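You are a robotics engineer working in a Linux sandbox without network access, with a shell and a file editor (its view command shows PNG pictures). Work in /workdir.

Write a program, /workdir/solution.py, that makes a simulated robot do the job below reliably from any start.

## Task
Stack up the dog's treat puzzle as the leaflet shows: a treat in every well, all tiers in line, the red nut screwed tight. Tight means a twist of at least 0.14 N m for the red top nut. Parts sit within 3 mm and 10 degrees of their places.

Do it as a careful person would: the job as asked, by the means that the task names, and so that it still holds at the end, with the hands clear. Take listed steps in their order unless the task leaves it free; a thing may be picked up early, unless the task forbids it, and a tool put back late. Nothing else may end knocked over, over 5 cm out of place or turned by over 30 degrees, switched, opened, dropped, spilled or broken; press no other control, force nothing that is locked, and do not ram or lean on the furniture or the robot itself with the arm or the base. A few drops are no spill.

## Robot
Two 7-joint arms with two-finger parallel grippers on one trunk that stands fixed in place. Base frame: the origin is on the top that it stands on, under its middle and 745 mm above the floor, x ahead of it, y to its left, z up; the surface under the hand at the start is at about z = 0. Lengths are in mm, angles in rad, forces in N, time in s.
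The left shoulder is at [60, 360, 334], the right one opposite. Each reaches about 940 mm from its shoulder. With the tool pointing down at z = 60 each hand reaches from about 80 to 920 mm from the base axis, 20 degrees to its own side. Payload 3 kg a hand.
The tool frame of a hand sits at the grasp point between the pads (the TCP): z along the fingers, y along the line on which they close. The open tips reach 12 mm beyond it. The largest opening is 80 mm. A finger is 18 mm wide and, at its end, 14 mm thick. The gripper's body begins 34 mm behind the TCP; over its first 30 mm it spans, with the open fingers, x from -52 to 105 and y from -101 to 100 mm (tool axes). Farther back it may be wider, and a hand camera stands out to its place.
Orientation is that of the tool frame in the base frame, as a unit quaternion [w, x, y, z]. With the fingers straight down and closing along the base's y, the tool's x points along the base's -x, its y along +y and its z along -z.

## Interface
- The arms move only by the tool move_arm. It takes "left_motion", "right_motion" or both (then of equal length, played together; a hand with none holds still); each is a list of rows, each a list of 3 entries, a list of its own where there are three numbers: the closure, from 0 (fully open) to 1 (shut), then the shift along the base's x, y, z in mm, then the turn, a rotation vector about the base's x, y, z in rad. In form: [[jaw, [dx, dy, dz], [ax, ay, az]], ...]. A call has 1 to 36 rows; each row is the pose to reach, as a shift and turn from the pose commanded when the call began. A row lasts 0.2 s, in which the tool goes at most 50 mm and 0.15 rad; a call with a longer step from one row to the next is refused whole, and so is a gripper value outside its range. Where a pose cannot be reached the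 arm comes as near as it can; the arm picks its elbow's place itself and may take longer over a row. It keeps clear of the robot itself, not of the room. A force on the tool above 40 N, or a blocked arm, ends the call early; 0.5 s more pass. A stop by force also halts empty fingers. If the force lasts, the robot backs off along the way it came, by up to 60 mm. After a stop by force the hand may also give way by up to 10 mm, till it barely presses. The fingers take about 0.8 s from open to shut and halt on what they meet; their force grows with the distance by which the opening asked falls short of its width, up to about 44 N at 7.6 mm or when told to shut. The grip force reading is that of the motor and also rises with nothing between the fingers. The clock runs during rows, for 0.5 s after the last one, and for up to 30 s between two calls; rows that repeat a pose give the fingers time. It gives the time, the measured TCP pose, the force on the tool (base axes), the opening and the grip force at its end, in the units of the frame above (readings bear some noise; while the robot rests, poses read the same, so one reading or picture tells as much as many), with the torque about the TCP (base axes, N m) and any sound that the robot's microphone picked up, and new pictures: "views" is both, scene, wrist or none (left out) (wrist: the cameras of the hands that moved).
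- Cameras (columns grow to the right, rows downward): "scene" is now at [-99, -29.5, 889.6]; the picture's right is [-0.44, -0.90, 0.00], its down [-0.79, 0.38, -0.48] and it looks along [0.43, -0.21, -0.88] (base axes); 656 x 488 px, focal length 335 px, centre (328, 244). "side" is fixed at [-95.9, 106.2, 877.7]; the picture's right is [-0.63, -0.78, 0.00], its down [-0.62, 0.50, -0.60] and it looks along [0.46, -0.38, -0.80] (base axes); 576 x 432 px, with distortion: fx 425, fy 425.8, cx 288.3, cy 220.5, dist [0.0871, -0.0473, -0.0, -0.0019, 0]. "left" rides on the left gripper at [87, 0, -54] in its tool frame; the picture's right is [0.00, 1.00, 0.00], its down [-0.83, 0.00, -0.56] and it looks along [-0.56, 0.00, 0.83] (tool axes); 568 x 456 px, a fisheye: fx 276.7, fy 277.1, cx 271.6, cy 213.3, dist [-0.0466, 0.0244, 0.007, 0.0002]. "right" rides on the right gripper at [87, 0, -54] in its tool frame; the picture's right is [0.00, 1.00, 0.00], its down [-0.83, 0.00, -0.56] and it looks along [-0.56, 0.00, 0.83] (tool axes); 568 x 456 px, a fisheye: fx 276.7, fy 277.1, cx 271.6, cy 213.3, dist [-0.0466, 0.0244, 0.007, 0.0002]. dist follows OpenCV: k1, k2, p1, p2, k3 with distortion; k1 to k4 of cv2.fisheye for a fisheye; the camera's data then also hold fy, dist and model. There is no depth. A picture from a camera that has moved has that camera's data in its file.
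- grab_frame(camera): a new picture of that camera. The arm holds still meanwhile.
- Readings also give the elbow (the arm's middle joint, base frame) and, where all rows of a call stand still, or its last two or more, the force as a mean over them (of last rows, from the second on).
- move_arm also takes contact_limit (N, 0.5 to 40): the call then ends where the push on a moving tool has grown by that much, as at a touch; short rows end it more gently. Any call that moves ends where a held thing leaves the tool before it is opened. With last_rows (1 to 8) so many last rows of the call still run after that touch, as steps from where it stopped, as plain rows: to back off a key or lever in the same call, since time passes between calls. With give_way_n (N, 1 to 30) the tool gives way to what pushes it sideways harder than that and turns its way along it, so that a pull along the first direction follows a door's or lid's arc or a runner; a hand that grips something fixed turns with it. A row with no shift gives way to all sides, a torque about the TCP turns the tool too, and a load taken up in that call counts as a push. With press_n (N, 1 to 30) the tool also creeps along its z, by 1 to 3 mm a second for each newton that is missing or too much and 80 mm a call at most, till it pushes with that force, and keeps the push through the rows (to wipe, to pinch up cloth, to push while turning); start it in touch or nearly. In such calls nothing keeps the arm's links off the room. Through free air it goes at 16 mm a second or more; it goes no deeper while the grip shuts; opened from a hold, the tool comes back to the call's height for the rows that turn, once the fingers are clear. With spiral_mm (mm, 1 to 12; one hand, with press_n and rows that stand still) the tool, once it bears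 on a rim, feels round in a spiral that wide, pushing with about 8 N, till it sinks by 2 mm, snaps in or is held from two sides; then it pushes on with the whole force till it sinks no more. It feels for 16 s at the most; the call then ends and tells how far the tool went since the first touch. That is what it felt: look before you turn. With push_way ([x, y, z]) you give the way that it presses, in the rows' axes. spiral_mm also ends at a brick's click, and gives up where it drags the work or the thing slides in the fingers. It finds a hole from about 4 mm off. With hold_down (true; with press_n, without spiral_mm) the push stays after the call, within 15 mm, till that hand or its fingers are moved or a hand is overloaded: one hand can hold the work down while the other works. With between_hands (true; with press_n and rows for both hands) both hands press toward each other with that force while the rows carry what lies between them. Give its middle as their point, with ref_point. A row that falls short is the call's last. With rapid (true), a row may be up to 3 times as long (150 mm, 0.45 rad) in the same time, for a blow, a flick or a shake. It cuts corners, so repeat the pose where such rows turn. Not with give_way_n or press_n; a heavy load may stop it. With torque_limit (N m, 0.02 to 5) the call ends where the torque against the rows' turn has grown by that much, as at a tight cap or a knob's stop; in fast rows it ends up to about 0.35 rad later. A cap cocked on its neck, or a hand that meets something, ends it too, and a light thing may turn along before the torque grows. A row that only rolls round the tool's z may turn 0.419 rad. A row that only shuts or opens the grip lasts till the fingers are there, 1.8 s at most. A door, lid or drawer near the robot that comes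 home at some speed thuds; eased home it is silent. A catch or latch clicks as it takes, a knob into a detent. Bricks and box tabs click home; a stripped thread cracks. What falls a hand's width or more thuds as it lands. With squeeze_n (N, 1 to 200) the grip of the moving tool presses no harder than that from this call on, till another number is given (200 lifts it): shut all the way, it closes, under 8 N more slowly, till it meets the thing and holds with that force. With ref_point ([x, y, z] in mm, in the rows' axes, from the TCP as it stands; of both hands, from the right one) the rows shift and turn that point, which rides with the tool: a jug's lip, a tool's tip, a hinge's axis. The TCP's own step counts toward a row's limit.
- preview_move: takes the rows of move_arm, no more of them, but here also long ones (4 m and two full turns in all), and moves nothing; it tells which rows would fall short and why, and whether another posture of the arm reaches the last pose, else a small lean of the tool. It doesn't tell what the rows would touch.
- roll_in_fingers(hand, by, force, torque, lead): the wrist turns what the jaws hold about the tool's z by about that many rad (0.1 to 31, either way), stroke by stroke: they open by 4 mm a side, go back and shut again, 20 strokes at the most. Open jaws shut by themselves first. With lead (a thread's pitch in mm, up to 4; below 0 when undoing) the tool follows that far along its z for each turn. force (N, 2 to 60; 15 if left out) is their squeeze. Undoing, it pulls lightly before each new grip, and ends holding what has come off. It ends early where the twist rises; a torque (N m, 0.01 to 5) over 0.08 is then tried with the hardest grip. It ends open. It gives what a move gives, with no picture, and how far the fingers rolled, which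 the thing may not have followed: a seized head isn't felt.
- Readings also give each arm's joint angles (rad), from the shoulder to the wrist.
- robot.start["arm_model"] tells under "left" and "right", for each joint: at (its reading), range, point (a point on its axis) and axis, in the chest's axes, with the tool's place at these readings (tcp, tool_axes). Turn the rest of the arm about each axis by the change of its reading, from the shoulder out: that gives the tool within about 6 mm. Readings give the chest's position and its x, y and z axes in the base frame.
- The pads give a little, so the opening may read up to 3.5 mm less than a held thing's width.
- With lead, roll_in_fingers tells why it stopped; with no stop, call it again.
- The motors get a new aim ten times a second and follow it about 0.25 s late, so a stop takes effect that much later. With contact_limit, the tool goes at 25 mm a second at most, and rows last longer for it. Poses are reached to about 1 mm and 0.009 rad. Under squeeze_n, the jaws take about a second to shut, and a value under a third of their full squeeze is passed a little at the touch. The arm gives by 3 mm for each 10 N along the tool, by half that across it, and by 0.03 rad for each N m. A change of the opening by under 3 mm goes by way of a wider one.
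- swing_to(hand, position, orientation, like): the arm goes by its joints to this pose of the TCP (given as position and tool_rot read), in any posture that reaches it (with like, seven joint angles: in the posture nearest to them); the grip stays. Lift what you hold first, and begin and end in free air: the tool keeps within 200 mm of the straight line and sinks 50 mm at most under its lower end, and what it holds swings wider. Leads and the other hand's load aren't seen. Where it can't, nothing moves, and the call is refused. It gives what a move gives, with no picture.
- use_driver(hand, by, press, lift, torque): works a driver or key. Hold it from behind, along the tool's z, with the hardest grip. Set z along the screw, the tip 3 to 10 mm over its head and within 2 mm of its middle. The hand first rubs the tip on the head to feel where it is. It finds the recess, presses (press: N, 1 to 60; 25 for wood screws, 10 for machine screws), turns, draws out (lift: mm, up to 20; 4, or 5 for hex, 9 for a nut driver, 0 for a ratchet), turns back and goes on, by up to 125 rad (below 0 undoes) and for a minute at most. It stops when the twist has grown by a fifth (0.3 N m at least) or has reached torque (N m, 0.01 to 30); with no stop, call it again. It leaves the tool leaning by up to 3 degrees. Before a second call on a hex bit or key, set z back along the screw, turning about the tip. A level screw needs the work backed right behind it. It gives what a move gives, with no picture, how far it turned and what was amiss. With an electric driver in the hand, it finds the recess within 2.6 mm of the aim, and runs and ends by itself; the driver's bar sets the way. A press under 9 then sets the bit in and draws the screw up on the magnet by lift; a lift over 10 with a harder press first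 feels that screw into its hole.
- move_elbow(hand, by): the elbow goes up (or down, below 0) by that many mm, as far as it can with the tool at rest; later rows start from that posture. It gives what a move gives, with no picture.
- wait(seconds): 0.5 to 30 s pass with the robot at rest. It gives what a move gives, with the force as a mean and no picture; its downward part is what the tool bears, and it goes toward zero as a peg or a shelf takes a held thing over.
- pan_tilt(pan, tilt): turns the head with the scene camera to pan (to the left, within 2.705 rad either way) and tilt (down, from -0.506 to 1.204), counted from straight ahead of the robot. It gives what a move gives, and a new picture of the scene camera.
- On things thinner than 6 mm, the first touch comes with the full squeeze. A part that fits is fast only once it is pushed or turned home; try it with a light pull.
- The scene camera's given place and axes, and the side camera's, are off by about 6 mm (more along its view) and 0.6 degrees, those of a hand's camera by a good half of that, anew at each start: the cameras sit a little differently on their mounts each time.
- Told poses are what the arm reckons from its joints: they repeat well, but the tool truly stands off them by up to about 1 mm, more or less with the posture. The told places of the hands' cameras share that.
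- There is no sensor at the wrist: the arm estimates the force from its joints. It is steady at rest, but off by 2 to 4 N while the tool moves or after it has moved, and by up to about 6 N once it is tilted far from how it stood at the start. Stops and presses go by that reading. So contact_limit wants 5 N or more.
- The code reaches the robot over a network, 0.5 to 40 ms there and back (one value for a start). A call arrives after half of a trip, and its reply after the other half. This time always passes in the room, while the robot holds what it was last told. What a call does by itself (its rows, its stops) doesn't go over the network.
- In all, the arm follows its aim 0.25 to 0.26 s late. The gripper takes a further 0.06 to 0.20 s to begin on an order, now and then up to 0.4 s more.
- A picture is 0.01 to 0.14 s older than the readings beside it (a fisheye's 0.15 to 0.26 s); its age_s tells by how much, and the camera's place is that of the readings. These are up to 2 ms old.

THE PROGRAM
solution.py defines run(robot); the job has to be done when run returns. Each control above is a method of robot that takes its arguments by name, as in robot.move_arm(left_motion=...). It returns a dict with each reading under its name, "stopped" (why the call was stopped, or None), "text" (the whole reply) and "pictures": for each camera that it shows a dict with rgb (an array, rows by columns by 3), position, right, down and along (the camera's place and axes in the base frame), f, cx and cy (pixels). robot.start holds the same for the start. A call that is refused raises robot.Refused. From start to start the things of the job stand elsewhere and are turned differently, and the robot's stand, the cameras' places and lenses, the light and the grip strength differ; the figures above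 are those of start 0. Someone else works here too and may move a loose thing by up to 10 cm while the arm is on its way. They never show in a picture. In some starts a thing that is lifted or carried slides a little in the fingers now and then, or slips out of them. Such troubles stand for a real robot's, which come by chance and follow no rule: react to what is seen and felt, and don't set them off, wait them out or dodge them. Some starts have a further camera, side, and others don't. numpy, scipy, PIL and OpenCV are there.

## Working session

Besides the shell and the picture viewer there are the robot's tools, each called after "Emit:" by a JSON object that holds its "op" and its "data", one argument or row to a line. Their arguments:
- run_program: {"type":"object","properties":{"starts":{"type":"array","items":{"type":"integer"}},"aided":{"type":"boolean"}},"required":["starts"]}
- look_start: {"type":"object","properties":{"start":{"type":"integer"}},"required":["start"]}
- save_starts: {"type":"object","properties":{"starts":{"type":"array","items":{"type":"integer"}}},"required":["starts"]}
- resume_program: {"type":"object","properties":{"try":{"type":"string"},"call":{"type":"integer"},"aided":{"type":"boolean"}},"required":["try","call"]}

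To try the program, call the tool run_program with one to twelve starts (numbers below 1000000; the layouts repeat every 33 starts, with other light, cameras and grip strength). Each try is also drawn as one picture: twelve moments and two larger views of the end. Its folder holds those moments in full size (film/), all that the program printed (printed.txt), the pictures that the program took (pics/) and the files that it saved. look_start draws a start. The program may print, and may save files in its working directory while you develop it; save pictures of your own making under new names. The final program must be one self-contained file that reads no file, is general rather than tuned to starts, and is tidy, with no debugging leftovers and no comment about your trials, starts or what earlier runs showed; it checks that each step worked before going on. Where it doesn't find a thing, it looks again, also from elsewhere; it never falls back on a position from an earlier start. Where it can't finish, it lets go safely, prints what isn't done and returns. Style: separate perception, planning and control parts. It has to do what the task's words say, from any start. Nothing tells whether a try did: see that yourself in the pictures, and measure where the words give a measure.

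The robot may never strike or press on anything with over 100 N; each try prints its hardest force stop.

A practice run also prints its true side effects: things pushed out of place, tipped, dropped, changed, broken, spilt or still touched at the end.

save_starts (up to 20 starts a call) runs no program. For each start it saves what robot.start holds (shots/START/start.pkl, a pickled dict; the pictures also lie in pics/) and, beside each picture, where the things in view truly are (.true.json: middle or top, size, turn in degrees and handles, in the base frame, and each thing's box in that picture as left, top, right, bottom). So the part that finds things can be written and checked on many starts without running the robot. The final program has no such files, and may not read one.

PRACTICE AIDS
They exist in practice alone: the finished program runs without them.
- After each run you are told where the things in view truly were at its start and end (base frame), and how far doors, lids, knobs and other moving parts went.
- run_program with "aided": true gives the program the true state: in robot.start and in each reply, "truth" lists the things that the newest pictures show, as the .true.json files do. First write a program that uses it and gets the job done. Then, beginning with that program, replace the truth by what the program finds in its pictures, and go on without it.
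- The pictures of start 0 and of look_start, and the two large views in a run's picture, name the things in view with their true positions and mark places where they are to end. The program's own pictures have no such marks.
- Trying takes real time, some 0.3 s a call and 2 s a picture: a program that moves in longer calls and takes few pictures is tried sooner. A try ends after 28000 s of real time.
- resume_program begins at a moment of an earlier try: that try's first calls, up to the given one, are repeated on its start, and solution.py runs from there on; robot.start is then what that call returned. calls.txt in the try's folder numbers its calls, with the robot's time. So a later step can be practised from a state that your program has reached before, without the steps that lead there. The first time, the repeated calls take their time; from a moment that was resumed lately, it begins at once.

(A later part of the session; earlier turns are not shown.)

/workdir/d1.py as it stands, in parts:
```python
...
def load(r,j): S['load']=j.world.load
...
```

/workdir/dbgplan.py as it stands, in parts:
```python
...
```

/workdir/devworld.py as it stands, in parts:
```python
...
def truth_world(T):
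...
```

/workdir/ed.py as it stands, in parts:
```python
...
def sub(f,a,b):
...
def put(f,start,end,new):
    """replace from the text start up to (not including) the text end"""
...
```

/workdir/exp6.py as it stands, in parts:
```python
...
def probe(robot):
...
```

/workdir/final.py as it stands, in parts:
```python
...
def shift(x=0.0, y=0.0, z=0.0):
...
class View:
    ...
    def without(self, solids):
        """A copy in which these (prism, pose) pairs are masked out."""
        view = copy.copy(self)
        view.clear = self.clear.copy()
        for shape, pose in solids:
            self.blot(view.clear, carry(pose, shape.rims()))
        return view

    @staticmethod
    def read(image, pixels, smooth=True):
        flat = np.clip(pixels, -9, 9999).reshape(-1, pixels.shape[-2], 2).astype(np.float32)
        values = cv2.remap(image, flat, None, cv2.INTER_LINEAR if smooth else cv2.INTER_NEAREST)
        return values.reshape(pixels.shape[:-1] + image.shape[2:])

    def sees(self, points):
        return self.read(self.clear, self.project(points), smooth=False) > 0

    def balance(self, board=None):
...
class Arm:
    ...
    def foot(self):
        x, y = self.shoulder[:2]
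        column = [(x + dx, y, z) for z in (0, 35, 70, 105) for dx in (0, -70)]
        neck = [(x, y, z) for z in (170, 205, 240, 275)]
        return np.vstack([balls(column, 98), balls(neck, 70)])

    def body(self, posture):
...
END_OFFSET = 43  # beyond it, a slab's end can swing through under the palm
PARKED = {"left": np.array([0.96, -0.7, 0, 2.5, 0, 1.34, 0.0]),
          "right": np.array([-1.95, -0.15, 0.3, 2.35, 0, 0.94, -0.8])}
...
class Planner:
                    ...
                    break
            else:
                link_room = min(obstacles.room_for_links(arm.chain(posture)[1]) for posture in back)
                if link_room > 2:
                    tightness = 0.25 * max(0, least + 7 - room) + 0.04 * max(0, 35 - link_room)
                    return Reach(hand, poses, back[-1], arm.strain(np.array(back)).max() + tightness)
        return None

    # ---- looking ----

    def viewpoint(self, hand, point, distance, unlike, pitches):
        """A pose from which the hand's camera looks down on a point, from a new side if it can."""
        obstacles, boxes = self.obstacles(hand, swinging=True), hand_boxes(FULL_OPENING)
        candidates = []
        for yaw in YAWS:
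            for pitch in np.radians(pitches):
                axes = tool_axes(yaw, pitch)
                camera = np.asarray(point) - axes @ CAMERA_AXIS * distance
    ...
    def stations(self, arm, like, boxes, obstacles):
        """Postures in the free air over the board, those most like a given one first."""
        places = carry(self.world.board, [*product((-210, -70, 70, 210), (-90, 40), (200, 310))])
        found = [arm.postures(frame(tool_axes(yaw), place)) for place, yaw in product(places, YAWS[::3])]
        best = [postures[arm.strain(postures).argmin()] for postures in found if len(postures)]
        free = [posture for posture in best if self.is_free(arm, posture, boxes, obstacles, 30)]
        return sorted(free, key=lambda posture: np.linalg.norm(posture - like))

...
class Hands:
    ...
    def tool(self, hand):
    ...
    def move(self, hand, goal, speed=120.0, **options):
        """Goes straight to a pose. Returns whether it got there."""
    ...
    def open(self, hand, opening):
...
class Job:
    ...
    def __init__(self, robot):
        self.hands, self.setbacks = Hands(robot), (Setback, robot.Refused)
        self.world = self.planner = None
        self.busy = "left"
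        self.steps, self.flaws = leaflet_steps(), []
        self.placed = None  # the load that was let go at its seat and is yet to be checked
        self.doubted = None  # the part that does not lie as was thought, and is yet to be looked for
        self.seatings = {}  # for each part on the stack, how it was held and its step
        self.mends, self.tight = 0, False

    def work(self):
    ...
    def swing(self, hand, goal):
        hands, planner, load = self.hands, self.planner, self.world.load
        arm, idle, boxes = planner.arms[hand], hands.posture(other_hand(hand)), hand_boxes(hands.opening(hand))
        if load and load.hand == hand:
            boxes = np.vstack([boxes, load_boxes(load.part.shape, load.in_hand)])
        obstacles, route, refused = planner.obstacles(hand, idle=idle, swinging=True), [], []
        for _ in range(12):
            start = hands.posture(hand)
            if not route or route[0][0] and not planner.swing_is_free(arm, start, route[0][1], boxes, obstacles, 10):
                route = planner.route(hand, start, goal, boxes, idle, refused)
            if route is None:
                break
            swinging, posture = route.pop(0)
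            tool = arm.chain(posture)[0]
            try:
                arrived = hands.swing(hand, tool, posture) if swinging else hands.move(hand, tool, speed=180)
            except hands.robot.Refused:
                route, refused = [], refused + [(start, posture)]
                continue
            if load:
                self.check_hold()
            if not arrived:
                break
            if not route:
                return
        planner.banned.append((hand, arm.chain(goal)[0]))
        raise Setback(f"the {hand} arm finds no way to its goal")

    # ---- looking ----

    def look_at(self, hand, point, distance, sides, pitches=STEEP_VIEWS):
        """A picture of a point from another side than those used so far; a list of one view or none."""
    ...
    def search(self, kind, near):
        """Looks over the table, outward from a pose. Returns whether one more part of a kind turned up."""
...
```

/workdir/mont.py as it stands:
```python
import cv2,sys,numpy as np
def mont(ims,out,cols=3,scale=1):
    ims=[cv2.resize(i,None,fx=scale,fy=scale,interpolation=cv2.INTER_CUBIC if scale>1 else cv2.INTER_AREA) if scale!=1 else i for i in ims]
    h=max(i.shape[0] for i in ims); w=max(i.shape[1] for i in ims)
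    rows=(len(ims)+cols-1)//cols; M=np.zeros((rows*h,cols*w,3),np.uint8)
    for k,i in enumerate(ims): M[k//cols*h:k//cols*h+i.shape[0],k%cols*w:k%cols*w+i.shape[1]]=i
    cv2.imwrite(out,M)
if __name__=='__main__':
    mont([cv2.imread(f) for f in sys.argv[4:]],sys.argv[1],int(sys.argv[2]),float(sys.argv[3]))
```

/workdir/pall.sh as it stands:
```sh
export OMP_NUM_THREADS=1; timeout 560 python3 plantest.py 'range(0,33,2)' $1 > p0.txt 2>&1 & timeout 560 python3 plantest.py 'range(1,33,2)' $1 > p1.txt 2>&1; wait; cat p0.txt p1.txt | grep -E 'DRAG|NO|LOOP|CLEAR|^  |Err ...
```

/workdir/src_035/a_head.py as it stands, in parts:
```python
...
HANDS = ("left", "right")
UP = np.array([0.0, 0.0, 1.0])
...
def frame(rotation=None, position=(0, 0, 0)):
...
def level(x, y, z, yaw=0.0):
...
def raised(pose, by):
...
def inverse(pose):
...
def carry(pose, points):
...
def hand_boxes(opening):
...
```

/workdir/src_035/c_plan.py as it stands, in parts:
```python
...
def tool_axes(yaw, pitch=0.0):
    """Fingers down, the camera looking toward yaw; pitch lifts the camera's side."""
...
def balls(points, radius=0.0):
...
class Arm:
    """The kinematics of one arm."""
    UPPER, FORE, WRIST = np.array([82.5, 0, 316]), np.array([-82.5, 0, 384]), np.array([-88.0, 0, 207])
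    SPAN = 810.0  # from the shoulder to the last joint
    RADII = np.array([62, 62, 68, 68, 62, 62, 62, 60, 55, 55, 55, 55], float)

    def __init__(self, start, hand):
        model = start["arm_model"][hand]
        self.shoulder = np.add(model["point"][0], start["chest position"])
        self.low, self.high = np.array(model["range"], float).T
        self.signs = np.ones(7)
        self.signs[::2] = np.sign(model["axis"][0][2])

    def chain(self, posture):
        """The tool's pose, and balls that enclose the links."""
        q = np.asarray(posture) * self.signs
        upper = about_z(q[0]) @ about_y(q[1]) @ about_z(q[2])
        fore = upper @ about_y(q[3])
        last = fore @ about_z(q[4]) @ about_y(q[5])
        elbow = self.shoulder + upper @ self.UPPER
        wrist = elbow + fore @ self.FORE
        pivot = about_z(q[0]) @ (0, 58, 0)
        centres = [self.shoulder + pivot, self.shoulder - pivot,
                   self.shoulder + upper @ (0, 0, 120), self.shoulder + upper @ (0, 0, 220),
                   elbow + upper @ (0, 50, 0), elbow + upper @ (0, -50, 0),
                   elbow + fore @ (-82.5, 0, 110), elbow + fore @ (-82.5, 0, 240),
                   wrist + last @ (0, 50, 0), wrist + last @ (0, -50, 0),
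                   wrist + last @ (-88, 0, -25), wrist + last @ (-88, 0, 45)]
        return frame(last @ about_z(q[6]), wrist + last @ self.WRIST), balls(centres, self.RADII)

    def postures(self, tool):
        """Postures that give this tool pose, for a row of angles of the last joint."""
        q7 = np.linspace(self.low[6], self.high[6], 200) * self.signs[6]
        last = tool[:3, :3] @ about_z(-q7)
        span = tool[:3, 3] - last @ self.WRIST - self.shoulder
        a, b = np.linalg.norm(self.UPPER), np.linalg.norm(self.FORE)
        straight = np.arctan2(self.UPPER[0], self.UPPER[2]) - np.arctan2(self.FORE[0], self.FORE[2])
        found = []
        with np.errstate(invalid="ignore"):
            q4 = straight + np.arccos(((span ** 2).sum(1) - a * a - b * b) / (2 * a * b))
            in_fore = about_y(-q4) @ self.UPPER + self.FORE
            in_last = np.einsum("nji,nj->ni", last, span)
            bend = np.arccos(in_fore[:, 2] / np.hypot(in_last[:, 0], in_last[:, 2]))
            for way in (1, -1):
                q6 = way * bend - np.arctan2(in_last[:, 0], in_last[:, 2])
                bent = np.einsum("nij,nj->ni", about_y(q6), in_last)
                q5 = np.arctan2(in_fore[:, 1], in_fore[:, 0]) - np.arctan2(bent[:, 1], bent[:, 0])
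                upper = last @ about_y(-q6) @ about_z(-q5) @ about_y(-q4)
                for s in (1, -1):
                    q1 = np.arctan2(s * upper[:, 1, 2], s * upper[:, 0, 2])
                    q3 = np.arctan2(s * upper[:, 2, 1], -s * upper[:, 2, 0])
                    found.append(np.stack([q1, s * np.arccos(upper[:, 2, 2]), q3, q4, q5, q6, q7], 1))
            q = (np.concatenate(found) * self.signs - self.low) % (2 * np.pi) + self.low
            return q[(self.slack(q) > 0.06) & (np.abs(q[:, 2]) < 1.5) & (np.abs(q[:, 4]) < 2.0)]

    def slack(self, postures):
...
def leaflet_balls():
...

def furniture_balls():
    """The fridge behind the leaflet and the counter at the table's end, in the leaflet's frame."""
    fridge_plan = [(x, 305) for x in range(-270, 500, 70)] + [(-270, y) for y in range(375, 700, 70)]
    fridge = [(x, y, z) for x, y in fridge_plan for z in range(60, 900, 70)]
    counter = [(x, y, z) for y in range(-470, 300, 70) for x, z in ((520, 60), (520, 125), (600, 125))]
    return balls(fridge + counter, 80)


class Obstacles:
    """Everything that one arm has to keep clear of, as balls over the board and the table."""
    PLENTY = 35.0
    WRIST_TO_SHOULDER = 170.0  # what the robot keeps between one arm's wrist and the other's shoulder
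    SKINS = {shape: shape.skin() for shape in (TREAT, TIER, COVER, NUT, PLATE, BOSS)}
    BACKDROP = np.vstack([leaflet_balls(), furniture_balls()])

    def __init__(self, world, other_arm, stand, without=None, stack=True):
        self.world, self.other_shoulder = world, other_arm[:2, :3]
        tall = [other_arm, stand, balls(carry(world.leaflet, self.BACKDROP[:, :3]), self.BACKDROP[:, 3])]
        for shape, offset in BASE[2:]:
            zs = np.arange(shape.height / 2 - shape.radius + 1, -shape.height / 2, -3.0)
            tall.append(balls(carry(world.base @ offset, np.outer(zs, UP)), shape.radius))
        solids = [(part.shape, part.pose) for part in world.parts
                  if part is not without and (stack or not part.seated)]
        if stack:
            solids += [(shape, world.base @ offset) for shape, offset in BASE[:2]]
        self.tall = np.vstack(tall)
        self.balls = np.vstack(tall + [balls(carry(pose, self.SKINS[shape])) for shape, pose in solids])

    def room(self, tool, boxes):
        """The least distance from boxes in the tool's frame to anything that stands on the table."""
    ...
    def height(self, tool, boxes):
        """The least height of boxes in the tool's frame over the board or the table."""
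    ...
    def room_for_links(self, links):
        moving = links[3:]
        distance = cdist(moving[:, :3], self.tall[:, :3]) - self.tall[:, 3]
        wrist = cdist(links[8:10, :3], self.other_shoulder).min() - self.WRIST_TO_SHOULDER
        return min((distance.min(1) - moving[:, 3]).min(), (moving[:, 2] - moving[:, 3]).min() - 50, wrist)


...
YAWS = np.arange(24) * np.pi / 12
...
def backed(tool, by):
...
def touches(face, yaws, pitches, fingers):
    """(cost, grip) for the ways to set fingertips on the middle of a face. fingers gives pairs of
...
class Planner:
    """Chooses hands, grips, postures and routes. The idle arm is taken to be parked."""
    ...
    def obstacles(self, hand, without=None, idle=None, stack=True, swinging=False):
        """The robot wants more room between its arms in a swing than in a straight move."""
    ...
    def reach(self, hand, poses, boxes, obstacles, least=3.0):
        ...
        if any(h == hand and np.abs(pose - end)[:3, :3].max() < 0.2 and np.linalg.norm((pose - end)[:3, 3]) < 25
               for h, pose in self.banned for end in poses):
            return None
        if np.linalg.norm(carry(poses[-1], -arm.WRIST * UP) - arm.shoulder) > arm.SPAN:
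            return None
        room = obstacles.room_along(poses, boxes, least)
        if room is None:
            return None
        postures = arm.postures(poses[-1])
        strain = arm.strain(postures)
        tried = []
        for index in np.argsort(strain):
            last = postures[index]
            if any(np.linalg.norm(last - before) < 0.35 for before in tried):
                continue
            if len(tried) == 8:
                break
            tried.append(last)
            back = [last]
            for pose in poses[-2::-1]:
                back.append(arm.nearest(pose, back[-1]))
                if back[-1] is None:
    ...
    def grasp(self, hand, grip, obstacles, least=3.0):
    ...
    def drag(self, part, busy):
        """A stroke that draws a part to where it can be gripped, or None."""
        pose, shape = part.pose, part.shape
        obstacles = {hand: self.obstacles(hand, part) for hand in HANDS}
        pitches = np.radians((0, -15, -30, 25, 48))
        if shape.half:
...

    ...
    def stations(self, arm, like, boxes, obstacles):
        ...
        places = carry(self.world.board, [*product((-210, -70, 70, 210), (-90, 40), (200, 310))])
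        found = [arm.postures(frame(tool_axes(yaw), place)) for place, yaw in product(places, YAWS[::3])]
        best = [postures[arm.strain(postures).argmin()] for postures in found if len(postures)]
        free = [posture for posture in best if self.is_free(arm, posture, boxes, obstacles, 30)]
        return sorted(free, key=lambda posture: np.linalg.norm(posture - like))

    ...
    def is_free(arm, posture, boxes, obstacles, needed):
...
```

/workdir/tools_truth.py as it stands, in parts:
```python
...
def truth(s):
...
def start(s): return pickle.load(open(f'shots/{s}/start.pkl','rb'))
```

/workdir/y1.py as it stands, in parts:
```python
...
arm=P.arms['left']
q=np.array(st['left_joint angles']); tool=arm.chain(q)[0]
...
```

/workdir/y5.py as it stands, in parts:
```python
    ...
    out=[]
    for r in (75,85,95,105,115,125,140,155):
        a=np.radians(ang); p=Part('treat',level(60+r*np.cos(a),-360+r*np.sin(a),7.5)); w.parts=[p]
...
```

```bash
cd /workdir; cat > y9.py <<'EOF'
import sys,re,pickle,numpy as np
for f in ('src/a_head.py','src/c_plan.py','devworld.py'): exec(compile(open(f).read(),f,'exec'))
from tools_truth import truth,start
np.set_printoptions(precision=0,suppress=True,linewidth=200)
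w=truth_world(truth(23)); w.parts=[]
P=Planner(start(23),w); C=np.array([60,-360,0.])
for hand,ang,yo,pitch,R,rs,t in pickle.load(open('runs/038_start122/probe.pkl','rb')):
    m=re.search(r'\(row (\d+): ([^;]*); short by ([\d.]+) mm',t['text'])
    if 'body' not in m[2] or int(m[1])<2: continue
    r=rs[int(m[1])-1]+float(m[3]); a=np.radians(ang); T=frame(R,C+np.array([np.cos(a),np.sin(a),0])*r+UP*25)
    B=hand_boxes(40); O=P.obstacles(hand); out=[]
    for i in range(len(B)):
        lo,hi=B[i]; g=np.array([*product(*[np.linspace(lo[k],hi[k],9) for k in range(3)])]); p=carry(T,g)-C; rr=np.hypot(p[:,0],p[:,1]); k=rr.argmin()
        d=(cdist(p+C,O.tall[:,:3])-O.tall[:,3]).min()
        if i not in (2,3): out.append(f'{i}:r{rr[k]:.0f} z{p[k,2]:.0f} ({d:.0f})')
    print(hand,ang,yo,pitch,r,*out)
EOF
python3 y9.py
```

```text
left 20 180 15 142.0 0:r132 z16 (35) 1:r134 z34 (36) 4:r128 z64 (30) 5:r100 z85 (3) 6:r220 z54 (22) 7:r185 z94 (50) 8:r126 z137 (32) 9:r142 z133 (46)
left 55 0 -30 165.0 0:r153 z19 (55) 1:r160 z36 (62) 4:r161 z66 (36) 5:r209 z54 (112) 6:r97 z120 (0) 7:r143 z128 (47) 8:r179 z137 (84) 9:r193 z129 (34)
left 55 180 15 144.0 0:r134 z16 (36) 1:r136 z34 (38) 4:r130 z64 (32) 5:r102 z85 (5) 6:r222 z54 (118) 7:r187 z94 (90) 8:r128 z137 (34) 9:r144 z133 (48)
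left 55 180 30 128.0 0:r116 z19 (19) 1:r123 z36 (25) 4:r124 z66 (26) 5:r103 z94 (5) 6:r211 z33 (113) 7:r188 z81 (90) 8:r142 z137 (47) 9:r156 z129 (45)
left 55 180 48 107.0 0:r94 z24 (-3) 1:r106 z37 (8) 4:r116 z66 (18) 5:r104 z98 (7) 6:r188 z7 (90) 7:r181 z59 (83) 8:r155 z127 (58) 9:r166 z115 (36)
left 90 0 -30 162.0 0:r150 z19 (52) 1:r157 z36 (59) 4:r158 z66 (60) 5:r206 z54 (66) 6:r94 z120 (-3) 7:r140 z128 (44) 8:r176 z137 (52) 9:r190 z129 (69)
left 90 180 15 142.0 0:r132 z16 (35) 1:r134 z34 (36) 4:r128 z64 (30) 5:r100 z85 (3) 6:r220 z54 (55) 7:r185 z94 (88) 8:r126 z137 (32) 9:r142 z133 (46)
right 0 180 48 107.0 0:r94 z24 (-3) 1:r106 z37 (8) 4:r116 z66 (18) 5:r104 z98 (7) 6:r188 z7 (90) 7:r181 z59 (83) 8:r155 z127 (58) 9:r166 z115 (29)
right 0 180 60 105.0 0:r92 z27 (-5) 1:r107 z38 (9) 4:r122 z63 (25) 5:r118 z97 (20) 6:r181 z-10 (83) 7:r185 z43 (87) 8:r173 z115 (75) 9:r181 z101 (24)
```

```bash
cd /workdir; ls runs/035_start122/pics | grep png | sed -n 10,22p | tr '\n' ' '; sed -n 28,62p runs/035_start122/calls.txt | tr '\n' ';'; python3 mont.py v/m.png 3 1 $(ls runs/035_start122/pics/*.png | awk -F/ '{n=substr($4,1,3)+0; if(n>=36 && n<=62) print}' | head -6)
```

```text
026_left.png 030_left.png 033_left.png 037_left.png 045_left.png 049_left.png 057_left.png 061_left.png 070_left.png 073_left.png 080_left.png 085_left.png 088_left.png 28 49.8 s swing_to;29 50.9 s wait;30 50.9 s grab_frame;31 77.6 s move_arm;32 81.6 s swing_to;33 82.7 s move_arm;34 83.9 s move_arm;35 84.9 s wait;36 84.9 s grab_frame;37 88.0 s move_arm;38 89.0 s wait;39 89.0 s grab_frame;40 90.5 s move_arm;41 91.8 s move_arm;42 95.5 s swing_to;43 96.2 s move_arm;44 97.0 s move_arm;45 98.0 s wait;46 98.0 s grab_frame;47 99.8 s move_arm;48 100.8 s wait;49 100.8 s grab_frame;50 102.9 s move_arm;51 106.0 s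 move_arm;52 107.3 s move_arm;53 108.3 s move_arm;54 113.0 s swing_to;55 114.0 s wait;56 114.1 s grab_frame;57 115.5 s move_arm;58 116.5 s wait;59 116.5 s grab_frame;60 117.3 s move_arm;61 118.3 s move_arm;62 119.7 s move_arm;
```

View /workdir/v/m.png

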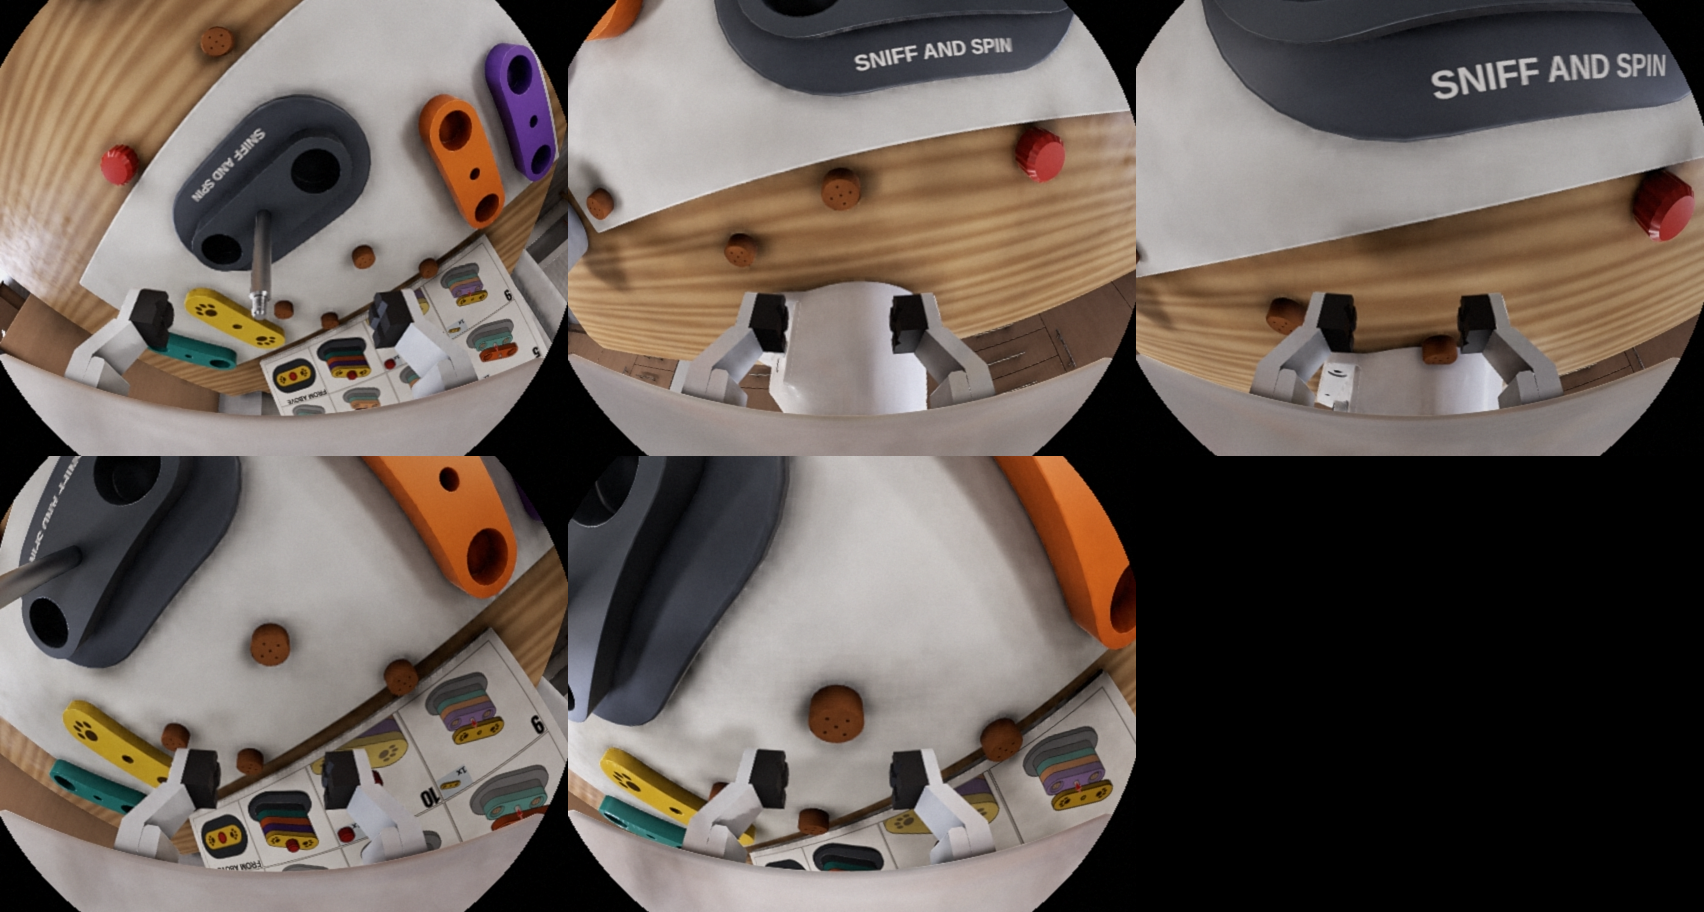

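```bash
cd /workdir; cat ed.py; grep -n "world.leaflet\|\.leaflet" src/*.py; cat > e.py <<'EOF'
from ed import *
sub(C,'''    RADII = np.array([62, 62, 68, 68, 62, 62, 62, 60, 55, 55, 55, 55], float)
''','''    RADII = np.array([62, 62, 68, 68, 62, 62, 56, 62, 60, 55, 55, 55, 55], float)
    WRIST_BALLS = slice(9, 11)
''')
sub(C,'''                   elbow + fore @ (-82.5, 0, 110), elbow + fore @ (-82.5, 0, 240),
''','''                   elbow + fore @ (-55, 0, 45), elbow + fore @ (-82.5, 0, 110), elbow + fore @ (-82.5, 0, 240),
''')
sub(C,"cdist(links[8:10, :3], self","cdist(links[Arm.WRIST_BALLS, :3], self")
sub(C,'''            return q[(self.slack(q) > 0.06) & (np.abs(q[:, 2]) < 1.5) & (np.abs(q[:, 4]) < 2.0)]
''','''            return q[self.slack(q) > 0.06]

    def easy_postures(self, tool):
        """Those without much twist in the upper arm or the forearm, the least strained first."""
        found = self.postures(tool)
        found = found[(np.abs(found[:, [2, 4]]) < (1.5, 2.0)).all(1)]
        return found[self.strain(found).argsort()]
''')
sub(C,'''        postures = arm.postures(poses[-1])
        strain = arm.strain(postures)
        tried = []
        for index in np.argsort(strain):
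            last = postures[index]
''','''        tried = []
        for last in arm.easy_postures(poses[-1]):
''')
sub(C,'''        found = [arm.postures(frame(tool_axes(yaw), place)) for place, yaw in product(places, YAWS[::3])]
        best = [postures[arm.strain(postures).argmin()] for postures in found if len(postures)]
        free = [posture for posture in best if self.is_free(arm, posture, boxes, obstacles, 30)]
''','''        best = [posture for place, yaw in product(places, YAWS[::3])
                for posture in arm.easy_postures(frame(tool_axes(yaw), place))[:1]]
        free = [posture for posture in best if self.is_free(arm, posture, boxes, obstacles, 30)]
''')
put(C,'def furniture_balls():','class Obstacles:','''def furniture_balls():
    """The fridge behind the leaflet, with its sharp corner, and the counter at the table's end; in the board's frame."""
    fridge_plan = [(x, 475) for x in range(-220, 550, 70)] + [(-220, y) for y in range(545, 880, 70)]
    fridge = [(x, y, z) for x, y in fridge_plan for z in range(60, 900, 70)]
    corner = [(-245, 425, z) for z in range(60, 900, 35)]
    counter = [(x, y, z) for y in range(-290, 480, 70) for x, z in ((570, 60), (570, 125), (650, 125))]
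    return np.vstack([balls(fridge + counter, 80), balls(corner, 55)])


def carry_balls(pose, found):
    return balls(carry(pose, found[:, :3]), found[:, 3])


''')
sub(C,"    BACKDROP = np.vstack([leaflet_balls(), furniture_balls()])\n","    LEAFLET, FURNITURE = leaflet_balls(), furniture_balls()\n")
sub(C,"tall = [other_arm, stand, balls(carry(world.leaflet, self.BACKDROP[:, :3]), self.BACKDROP[:, 3])]","tall = [other_arm, stand, carry_balls(world.leaflet, self.LEAFLET), carry_balls(world.board, self.FURNITURE)]")
sub(C,"pitches = np.radians((0, -15, -30, 25, 48))","pitches = np.radians((0, -15, -30, 25, 48, 60))")
EOF
python3 e.py; sed -n '/^def furniture_balls/,/^class Obstacles/p' src/c_plan.py; python3 y1.py | tail -3;  python3 y6.py | cut -c1-200
export OMP_NUM_THREADS=1; sed -i 's/for r in (75,85,95,105,115,125,140,155)/for r in (95,100,105,110,115,120,125)/' y5.py; python3 y5.py '(-40,-20,0,20)' > p0.txt 2>&1 & python3 y5.py '(40,60,80,100)' > p1.txt 2>&1; wait; cat p0.txt p1.txt
```

```text
A,B,C,D='src/a_head.py','src/b_see.py','src/c_plan.py','src/d_control.py'
def sub(f,a,b):
    s=open(f).read(); assert s.count(a)==1,(f,a,s.count(a)); open(f,'w').write(s.replace(a,b))
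def put(f,start,end,new):
    """replace from the text start up to (not including) the text end"""
    s=open(f).read(); assert s.count(start)==1,(f,start,s.count(start)); i=s.index(start); j=s.index(end,i+len(start)) if end else len(s)
    open(f,'w').write(s[:i]+new+s[j:])
src/b_see.py:371:    board, base, leaflet = board_body(world.board), base_body(world.base), leaflet_body(world.leaflet)
src/b_see.py:373:    world.board, world.base, world.leaflet = board.pose, base.pose, leaflet.pose
src/b_see.py:380:    world.board, world.base, world.leaflet, world.parts = board.pose, base.pose, leaflet.pose, []
src/b_see.py:391:    sheet = [(strip, world.leaflet @ SHEET_PLACE @ shift(k * LEAFLET_WIDTH / 7)) for k in range(-3, 4)]
src/c_plan.py:136:        tall = [other_arm, stand, balls(carry(world.leaflet, self.BACKDROP[:, :3]), self.BACKDROP[:, 3])]
def furniture_balls():
    """The fridge behind the leaflet, with its sharp corner, and the counter at the table's end; in the board's frame."""
    fridge_plan = [(x, 475) for x in range(-220, 550, 70)] + [(-220, y) for y in range(545, 880, 70)]
    fridge = [(x, y, z) for x, y in fridge_plan for z in range(60, 900, 70)]
    corner = [(-245, 425, z) for z in range(60, 900, 35)]
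    counter = [(x, y, z) for y in range(-290, 480, 70) for x, z in ((570, 60), (570, 125), (650, 125))]
    return np.vstack([balls(fridge + counter, 80), balls(corner, 55)])


def carry_balls(pose, found):
    return balls(carry(pose, found[:, :3]), found[:, 3])


class Obstacles:
 [ -0.01   0.    -1.    29.39]
 [  0.     0.     0.     1.  ]] [ 0.96  0.42  0.02  2.25 -0.01  0.47 -2.67]
[(False, array([ 2.79,  0.28, -1.71,  2.8 , -2.15, -0.23,  1.01])), (True, array([ 2.04, -0.4 , -0.9 ,  2.36, -0.36,  1.07, -3.36])), (True, array([ 0.96,  0.42,  0.02,  2.25, -0.01,  0.47, -2.67]))] 2.147440195083618
38 move_arm None [ 2.23  0.53 -0.88  2.16  0.63  0.73  1.89] [ 183. -184.  130.] strain 1.3 links 14 None
40 move_arm None [ 2.38  0.37 -1.01  2.41  0.57  0.61  1.88] [ 183. -113.  130.] strain 1.9 links 42 None
41 swing_to [-0.11 -0.43  1.49  2.44  0.59  0.83  1.73] [-0.12 -0.43  1.49  2.44  0.59  0.83  1.72] [ 152. -103.  210.] strain 4.0 links 41 None
[[-640.0, -118.0, 645.0], [-690.0, -193.0, 604.0], [-607.0, -196.0, 628.0], [-547.0, -221.0, 601.0], [-452.0, -237.0, 514.0], [-339.0, -205.0, 417.0], [-355.0, -304.0, 417.0], [-260.0, -268.0, 442.0],
42 swing_to [-0.33  1.22  1.07  2.59 -0.9  -0.06 -0.89] [-0.33  1.22  1.07  2.58 -0.92 -0.05 -0.87] [ 183. -114.  131.] strain 1.8 links -14 None
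[[-466.0, 265.0, 364.0], [-436.0, 217.0, 446.0], [-394.0, 217.0, 370.0], [-361.0, 169.0, 330.0], [-347.0, 59.0, 261.0], [-303.0, -38.0, 152.0], [-360.0, -86.0, 218.0], [-264.0, -57.0, 247.0], [-254.0,
43 move_arm None [-0.3   1.23  1.07  2.56 -0.91 -0.05 -0.86] [ 181. -124.  130.] strain 1.8 links -13 stopped in row 2 (left hand): the arm was blocked (forearm on something outside); the commanded po
[[-457.0, 258.0, 362.0], [-428.0, 210.0, 445.0], [-385.0, 209.0, 369.0], [-352.0, 161.0, 329.0], [-339.0, 51.0, 261.0], [-296.0, -46.0, 152.0], [-353.0, -94.0, 217.0], [-257.0, -66.0, 246.0], [-247.0,
44 move_arm None [-0.44  1.17  1.31  2.62 -0.85  0.07 -0.77] [ 182. -124.  211.] strain 3.0 links -9 None
45 swing_to [-0.12  0.16  1.39  2.62 -0.72 -0.01 -2.76] [-0.11  0.17  1.38  2.61 -0.78  0.   -2.71] [ 130. -145.  210.] strain 3.4 links 42 None
46 move_arm None [ 0.88  0.32  0.5   2.36 -2.01  0.03 -1.39] [  59. -145.  130.] strain 4.4 links 28 None
{'left_motion': [[0.5, [0.259466907737405, -34.89115523893339, -0.19999999999991758], [-0.0008589335026900819, 0.002052559826306121, 0.0022197052175969632]], [0.5, [0.51893381547481, -69.7823104778667
-40 95:-- 100:-- 105:-- 110:-- 115:Dr 120:Pr13 125:Pr12
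-20 95:-- 100:-- 105:-- 110:-- 115:Dr 120:Pr13 125:Pr12
0 95:-- 100:-- 105:-- 110:-- 115:Dr 120:Pr12 125:Pr12
20 95:-- 100:-- 105:-- 110:-- 115:Dr 120:Dr 125:Pl13
40 95:-- 100:-- 105:-- 110:-- 115:-- 120:Dl 125:Pl12
60 95:-- 100:-- 105:-- 110:-- 115:-- 120:Dl 125:Pl10
80 95:-- 100:-- 105:-- 110:-- 115:Dr 120:Pr13 125:Pl11
100 95:-- 100:-- 105:-- 110:-- 115:-- 120:Pr15 125:Pl12
```

```bash
cd /workdir; cat > y10.py <<'EOF'
import sys,time,pickle,numpy as np
for f in ('src/a_head.py','src/c_plan.py','devworld.py','dbgplan.py'): exec(compile(open(f).read(),f,'exec'))
from tools_truth import truth,start
np.set_printoptions(precision=0,suppress=True,linewidth=200)
w=truth_world(truth(0)); w.parts=[]
P=Planner(start(0),w)
for ang in (-20,10,40,70,95):
  for r in (100,108):
    a=np.radians(ang); top=level(60+r*np.cos(a),-360+r*np.sin(a),15)
    for pitch in (55,60,64):
      out=[]
      for hand in HANDS:
        O=P.obstacles(hand); arm=P.arms[hand]; best=None
        for c,g in touches(top,YAWS,[np.radians(pitch)],[(0,0)]):
            B=hand_boxes(0); rm=O.room(g.tool,B)
            if best is None or rm>best[0]: best=(rm,g)
        rm,g=best; Q=arm.easy_postures(g.tool)
        out.append(f"{hand[0]} room {rm:.0f} up {min(O.room(raised(g.tool,z),B) for z in (30,60,85)):.0f} back {min(O.room(backed(g.tool,z),B) for z in (30,60,85)):.0f} h {O.height(g.tool,B):.0f} n{len(Q)} links {max([O.room_for_links(arm.chain(q)[1]) for q in Q[::4]],default=-99):.0f}")
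      print(ang,r,pitch,*out)
EOF
python3 y10.py
```

```text
-20 100 55 l room -8 up -8 back 17 h 10 n0 links -99 r room -8 up -8 back 17 h 10 n71 links 17
-20 100 60 l room -7 up -7 back 19 h 4 n0 links -99 r room -7 up -7 back 19 h 4 n73 links 5
-20 100 64 l room -6 up -6 back 21 h -1 n0 links -99 r room -6 up -6 back 21 h -1 n74 links -6
-20 108 55 l room -0 up -0 back 25 h 10 n0 links -99 r room -0 up -0 back 25 h 10 n71 links 17
-20 108 60 l room 1 up 1 back 27 h 4 n0 links -99 r room 1 up 1 back 27 h 4 n73 links 5
-20 108 64 l room 2 up 2 back 29 h -1 n0 links -99 r room 2 up 2 back 29 h -1 n74 links -6
10 100 55 l room -8 up -8 back -4 h 10 n30 links -18 r room -8 up -8 back -4 h 10 n71 links -18
10 100 60 l room -7 up -7 back -6 h 4 n25 links -33 r room -7 up -7 back -6 h 4 n73 links -33
10 100 64 l room -6 up -6 back -6 h -1 n25 links -35 r room -6 up -6 back -6 h -1 n74 links -35
10 108 55 l room -0 up -0 back -6 h 10 n29 links -21 r room -0 up -0 back -6 h 10 n71 links -21
10 108 60 l room 1 up 1 back -6 h 4 n25 links -32 r room 1 up 1 back -6 h 4 n73 links -32
10 108 64 l room 2 up 2 back -6 h -1 n25 links -32 r room 2 up 2 back -6 h -1 n74 links -32
40 100 55 l room -8 up -8 back 17 h 10 n52 links 17 r room -8 up -8 back 17 h 10 n71 links 17
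40 100 60 l room -7 up -7 back 19 h 4 n55 links 5 r room -7 up -7 back 19 h 4 n73 links 5
40 100 64 l room -6 up -6 back 17 h -1 n50 links -6 r room -6 up -6 back 17 h -1 n74 links -6
40 108 55 l room -1 up -0 back 24 h 0 n52 links 17 r room -1 up -0 back 24 h 0 n71 links 17
40 108 60 l room 1 up 1 back 22 h -6 n55 links 5 r room 1 up 1 back 22 h -6 n73 links 5
40 108 64 l room 2 up 2 back 14 h -11 n52 links -6 r room 2 up 2 back 14 h -11 n74 links -6
70 100 55 l room -9 up -8 back 17 h 10 n0 links -99 r room -9 up -8 back 17 h 10 n62 links 17
70 100 60 l room -7 up -7 back 14 h 4 n0 links -99 r room -7 up -7 back 14 h 4 n64 links 5
70 100 64 l room -6 up -6 back -3 h -1 n0 links -99 r room -6 up -6 back -3 h -1 n66 links -6
70 108 55 l room -1 up -0 back 24 h 10 n0 links -99 r room -1 up -0 back 24 h 10 n62 links 17
70 108 60 l room 1 up 1 back 10 h 4 n0 links -99 r room 1 up 1 back 10 h 4 n64 links 5
70 108 64 l room 2 up 2 back -6 h -1 n0 links -99 r room 2 up 2 back -6 h -1 n66 links -6
95 100 55 l room -9 up -8 back -1 h 10 n0 links -99 r room -9 up -8 back -1 h 10 n57 links 8
95 100 60 l room -7 up -7 back -12 h 4 n0 links -99 r room -7 up -7 back -12 h 4 n58 links -7
95 100 64 l room -6 up -6 back -17 h -1 n0 links -99 r room -6 up -6 back -17 h -1 n58 links -24
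95 108 55 l room -1 up -0 back -8 h 10 n0 links -99 r room -1 up -0 back -8 h 10 n56 links 2
95 108 60 l room 1 up 1 back -18 h 4 n0 links -99 r room 1 up 1 back -18 h 4 n57 links -11
95 108 64 l room 2 up 2 back -19 h -1 n0 links -99 r room 2 up 2 back -19 h -1 n58 links -28
```

```bash
cd /workdir; cat > e.py <<'EOF'
from ed import *
sub(C,"pitches = np.radians((0, -15, -30, 25, 48, 60))","pitches = np.radians((0, -15, -30, 25, 45, 55))")
sub(C,'''        column = [(x + dx, y, z) for z in (0, 35, 70, 105) for dx in (0, -70)]
        neck = [(x, y, z) for z in (170, 205, 240, 275)]
        return np.vstack([balls(column, 98), balls(neck, 70)])
''','''        column = [(x, y, z, radius) for z, radius in ((0, 92), (35, 92), (70, 98), (105, 98))]
        back = [(x - 70, y, z) for z in (0, 35, 70, 105)]
        neck = [(x, y, z) for z in (170, 205, 240, 275)]
        return np.vstack([column, balls(back, 98), balls(neck, 70)])
''')
sub(C,'''    """The fridge behind the leaflet, with its sharp corner, and the counter at the table's end; in the board's frame."""''',
'''    """The fridge behind the leaflet and the counter at the table's end, in the board's frame."""''')
sub(C,'''        places = carry(self.world.board, [*product((-210, -70, 70, 210), (-90, 40), (200, 310))])
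        best = [posture for place, yaw in product(places, YAWS[::3])
''','''        best = [posture for place, yaw in product(carry(self.world.board, FREE_AIR), YAWS[::3])
''')
sub(C,'''PARKED = {''','''FREE_AIR = [*product((-210, -70, 70, 210), (-90, 40), (200, 310))]  # places in the board's frame
PARKED = {''')
sub(C,'''    @staticmethod
    def is_free(''','''    def way_out(self, tool, boxes, obstacles):
        """A pose in the free air that the hand can go straight to, whatever its arm's posture; or None."""
        needed = min(20.0, obstacles.room(tool, boxes) - 1)
        ways = sorted(carry(self.world.board, FREE_AIR) - tool[:3, 3], key=np.linalg.norm)
        for way in (way for way in ways if np.hypot(*way[:2]) > 100):
            if all(obstacles.room(shift(*way * share) @ tool, boxes) >= needed for share in np.linspace(0, 1, 30)):
                return shift(*way) @ tool
        return None

    @staticmethod
    def is_free(''')
sub(D,'''            if not route:
                return
        planner.banned.append((hand, arm.chain(goal)[0]))
''','''            if not route:
                self.stalls = 0
                return
        planner.banned.append((hand, arm.chain(goal)[0]))
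        self.stalls += 1
        if self.stalls % 4 == 0:
            self.back_out(hand, boxes, idle)
''')
sub(D,'''    # ---- looking ----
''','''    def back_out(self, hand, boxes, idle):
        """Takes a hand away from a place from which no route leads anywhere."""
        free = self.planner.way_out(self.hands.tool(hand), boxes, self.planner.obstacles(hand, idle=idle))
        if free is not None:
            self.hands.move(hand, free, contact_limit=self.TOUCH)
            self.planner.banned.clear()

    # ---- looking ----
''')
sub(D,"        self.mends, self.tight = 0, False\n","        self.mends, self.stalls, self.tight = 0, 0, False\n")
EOF
python3 e.py; export OMP_NUM_THREADS=1; python3 y5.py '(-40,-20,0,20)' > p0.txt 2>&1 & python3 y5.py '(40,60,80,100)' > p1.txt 2>&1; wait; cat p0.txt p1.txt; cat exp5.py; cat exp2.py
```

```text
-40 95:-- 100:-- 105:-- 110:-- 115:Dr 120:Pr13 125:Pr12
-20 95:-- 100:-- 105:-- 110:-- 115:Dr 120:Pr13 125:Pr12
0 95:-- 100:-- 105:-- 110:-- 115:Dr 120:Pr12 125:Pr12
20 95:-- 100:-- 105:-- 110:-- 115:Dr 120:Dr 125:Pl13
40 95:-- 100:-- 105:-- 110:-- 115:-- 120:Dl 125:Pl12
60 95:-- 100:-- 105:-- 110:-- 115:Dr 120:Dl 125:Pl10
80 95:-- 100:-- 105:-- 110:-- 115:Dr 120:Pr13 125:Pl11
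100 95:-- 100:-- 105:-- 110:-- 115:-- 120:Pr15 125:Pl12

def _EXP(r):
    S=leaflet_steps(); I=Job.__init__
    def init(s,robot): I(s,robot); s.steps=S[2:8]
    Job.__init__=init
    F=Job.fill_well; turns={5:5,2:-7,1:2.5}; done=set()
    def yaws(): return [(t['name'][:4],t['yaw']) for t in r.truth if 'tier' in t['name'] and t['centre'][2]>40]
    def fill(s,step,tool,view):
        F(s,step,tool,view); k=len(s.steps)
        if k in turns and k not in done:
            done.add(k); treat=s.placed; slab=s.world.top_slab(); load,st=s.seatings[slab]; busy=s.busy; back=s.hands.posture(busy)
            top,tool=s.turn_into_line(load,st,slab.pose); seat=s.world.seat(st); a=seat@level(0,0,0,np.radians(turns[k]))@inverse(seat)
            s.hands.move(load.hand,a@tool); s.note_placed(s.let_go(),st); s.placed=treat; s.hands.move(load.hand,a@top); s.travel(busy,back)
            print(len(r.log),'twist injected',turns[k])
    Job.fill_well=fill
    C=Job.check_line
    def line(s):
        t=np.degrees(s.world.twist()); y=yaws(); o=C(s); print(len(r.log),f'line {t:.1f}',y,o); return o
    Job.check_line=line

def _EXP(r):
    key=round(r.start['right_position'][0]); G=globals()
    which=_KEYS.get(key,'full'); print('experiment',which)
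    S=leaflet_steps(); I=Job.__init__; dice=np.random.default_rng(key)
    f=lambda v:'['+' '.join(f'{x:.0f}' for x in v)+']'
    def steps(l):
        def init(s,robot): I(s,robot); s.steps=l
        Job.__init__=init
    def truth(name):
        return [(x['centre'],x['tilt'],x['yaw']) for x in r.truth if name in x['name']][:1]
    def slip(j):
        h=j.world.load.hand; j.hands.open(h,j.hands.opening(h)+12); j.hands.stand(h,3); j.hands.shut(h,20); print('   (slip injected)',len(r.log)); j.check_hold()
    def tumble(j,pitch,roll,height):
        load=j.world.load; h=load.hand; P=j.planner
        spot=P.laying(h,load.part,load.in_hand).poses[-1]@load.in_hand
        boxes=np.vstack([hand_boxes(70),load_boxes(load.part.shape,load.in_hand)]); ob=P.obstacles(h,swinging=True)
        for up in (0,20,40,70):
            c=[(0,frame(tool_axes(y,np.radians(pitch))@turn((np.radians(roll),0,0)),(*spot[:2,3],height+up))) for y in YAWS]
            re=cheapest(c,lambda t:P.reach(h,[t],boxes,ob,least=8))
            if re: break
        top=raised(re.poses[0],70); j.travel(h,P.arms[h].nearest(top,re.posture)); j.hands.move(h,re.poses[0],contact_limit=8)
        j.hands.open(h,80); j.hands.stand(h,5); j.hands.move(h,top); j.world.load=None
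        load.part.pose=spot; return spot
    if which.startswith('only'):
        steps([Step(which[5:],0.0,S[2].z)])
    if which.startswith('fake') or which.startswith('blind'):
        kind=which.split()[1]; steps([S[12] if kind=='red' else Step(kind,0.0,34+SHAPES[kind].height/2)]); M=G['marks_agree']; st=[0]
        def marks(shape,pose,views):
            v=M(shape,pose,views); t=truth(kind)
            if t and t[0][1]>150 and not st[0]: st[0]=1; print('   truly inverted at',len(r.log))
            if t and which[0]=='b' and st[0]==1 and t[0][0][2]>40 and not JOB[0].world.load: st[0]=2
            mine=shape is SHAPES[kind] and t and np.linalg.norm(pose[:2,3]-t[0][0][:2])<40
            return -v if mine and st[0]<=(which[0]=='b') else v
        G['marks_agree']=marks; JOB=[]; W=Job.work
        Job.work=lambda j:(JOB.append(j),W(j))
    L=Job.lay_down
    def lay(j,*a):
        k=j.world.load.part.kind; n=len(r.log); t=np.degrees(tilt_of(j.world.load.part.pose)); L(j,*a); print(f'{n}-{len(r.log)} laid {k} (was {t:.0f})')
    Job.lay_down=lay; U=Job.study
    def study(j,part):
        U(j,part); p=j.world.loose(part.kind)[-1:]; print(len(r.log),'studied',part.kind,[(f(x.pose[:3,3]),round(np.degrees(tilt_of(x.pose)))) for x in p],'true',truth(part.kind) if part.kind!='treat' else '')
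    Job.study=study
    if which=='drop':
        steps(S[:2]); n=[]; F=Job.fill_well
        def fill(s,step,tool,view):
            k=len(s.steps)
            if k not in n:
                n.append(k); s.hands.move(s.busy,shift(*{2:(9,5,12),1:(0,16,30)}[k])@tool); slip(s)
            F(s,step,tool,view)
        Job.fill_well=fill
    if which=='middrop':
        steps([S[2],S[5],S[8],S[11],S[12]]); n=[]; F=Job.seat
        def seat(s,step):
            if step.kind not in n:
                n.append(step.kind); h=s.world.load.hand; re=s.way_to_seat(s.world.load,step); a=s.hands.tool(h); b=re.poses[0]
                s.travel(h,re.posture); d=unit((a-b)[:3,3]*(1,1,0))*dice.uniform(35,100)
                s.hands.move(h,shift(*d)@b); slip(s)
            F(s,step)
        Job.seat=seat
    if which.startswith('tumble'):
        def work(j):
            j.survey()
            for kind,pitch,roll,height in {'tumble1':[('red',85,0,75),('red',85,0,75),('red',85,0,75),('red',85,0,75)],
                    'tumble2':[('teal',125,0,100),('orange',0,70,110),('yellow',125,0,100),('purple',0,75,110)]}[which]:
                try:
                    for _ in range(5):
                        if not j.world.loose(kind): j.search(kind,j.world.base)
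                        if not j.world.loose(kind): break
                        j.take(j.planner.any_pick(j.world.loose(kind)[0],j.busy))
                        if j.world.load: break
                    if not j.world.load: print('no',kind); continue
                    part=j.world.load.part; spot=tumble(j,pitch,roll,height); sides=[]; a=len(r.log); V=[]
                    for d in (240,200,170): V+=j.look_at(j.busy,spot[:3,3],d,sides)
                    find_parts(j.world,V); print(kind,a,len(r.log),truth(kind),[(f(p.pose[:3,3]),f(p.pose[:3,2]*100)) for p in j.world.loose(kind)])
                except (Setback,AttributeError) as e: print('!!',kind,e)
            j.steps=[]
        Job.work=work
_KEYS={}
```

```bash
cd /workdir; bash pall.sh; cat p0.txt p1.txt | awk '{printf "%s:%s ", $1,$2}'
```

```text
2 16s NOROUTE-pick[ 322. -228.  171.][163. 100.  77.] R NOROUTE-lay[163. 100.  77.][ 455. -174.   73.] R
10 17s [teal [ 678. -406.] r p-1 r-13 c0.9 o62 x39] [DRAG orange [ 516. -165.] r p0 r0 c0.0 [-25.   0.   0.] 2s] R R
31 13s r [DRAG yellow [ 575. -227.] l p0 r0 c0.0 [-24.   6.   0.] 2s]
0:9s 2:16s 4:10s 6:8s 8:8s 10:17s 12:14s 14:9s 16:17s 18:14s 20:10s 22:14s 24:10s 26:21s 28:10s 30:9s 32:11s 1:8s 3:11s 5:20s 7:18s 9:13s 11:8s 13:12s 15:22s 17:11s 19:8s 21:13s 23:8s 25:13s 27:11s 29:48s 31:13s 
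```

```bash
cd /workdir; cat > y10.py <<'EOF'
import sys,time,pickle,numpy as np
for f in ('src/a_head.py','src/c_plan.py','devworld.py','dbgplan.py'): exec(compile(open(f).read(),f,'exec'))
from tools_truth import truth,start
np.set_printoptions(precision=0,suppress=True,linewidth=200)
w=truth_world(truth(0)); w.parts=[]
P=Planner(start(0),w)
for ang in (-20,40,70):
  for r in (104,110):
    a=np.radians(ang); top=level(60+r*np.cos(a),-360+r*np.sin(a),15)
    for pitch in (55,):
      for hand in ('right',):
        O=P.obstacles(hand); arm=P.arms[hand]; best=None
        for c,g in touches(top,YAWS,[np.radians(pitch)],[(0,0)]):
            B=hand_boxes(0); rm=O.room(g.tool,B)
            if best is None or rm>best[0]: best=(rm,g)
        rm,g=best; Q=arm.easy_postures(g.tool)
        print(ang,r,[round(O.room(g.tool,B[i:i+1])) for i in range(10)],[round(O.room(raised(g.tool,z),B)) for z in (20,40,60,85)],P.grasp(hand,g,O) is not None)
        k=np.argmin([O.room(g.tool,B[i:i+1]) for i in range(10)]); L=carry(inverse(g.tool),O.balls[:,:3]); d=np.linalg.norm(np.maximum(np.maximum(B[k,0]-L,L-B[k,1]),0),axis=1)-O.balls[:,3]; print('   ',O.balls[d.argmin()])
EOF
python3 y10.py; sed 's#src/#src_035/#g' plantest.py > plantest0.py; python3 plantest0.py '[2]'; rm plantest0.py
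```

```text
-20 104 [2, 13, 2, 13, 24, 35, -3, 35, 35, 35] [-2, -5, -3, -4] False
    [  60. -360.  105.   98.]
-20 110 [7, 18, 8, 19, 30, 35, 3, 35, 35, 35] [3, 1, 3, 2] False
    [  60. -360.  105.   98.]
40 104 [1, 13, 2, 13, 24, 35, -3, 35, 35, 34] [-2, -5, -3, -4] False
    [  60. -360.  105.   98.]
40 110 [7, 18, 8, 19, 30, 35, 3, 35, 32, 31] [3, 1, 2, 2] False
    [  60. -360.  105.   98.]
70 104 [1, 13, 2, 13, 24, 35, -3, 35, 35, 35] [-3, -5, -3, -4] False
    [  60. -360.  105.   98.]
70 110 [7, 18, 8, 19, 30, 35, 3, 35, 35, 35] [3, 1, 2, 2] False
    [  60. -360.  105.   98.]
2 15s NOROUTE-pick[ 322. -228.  171.][163. 100.  77.] R NOROUTE-lay[163. 100.  77.][ 455. -174.   73.] R
```

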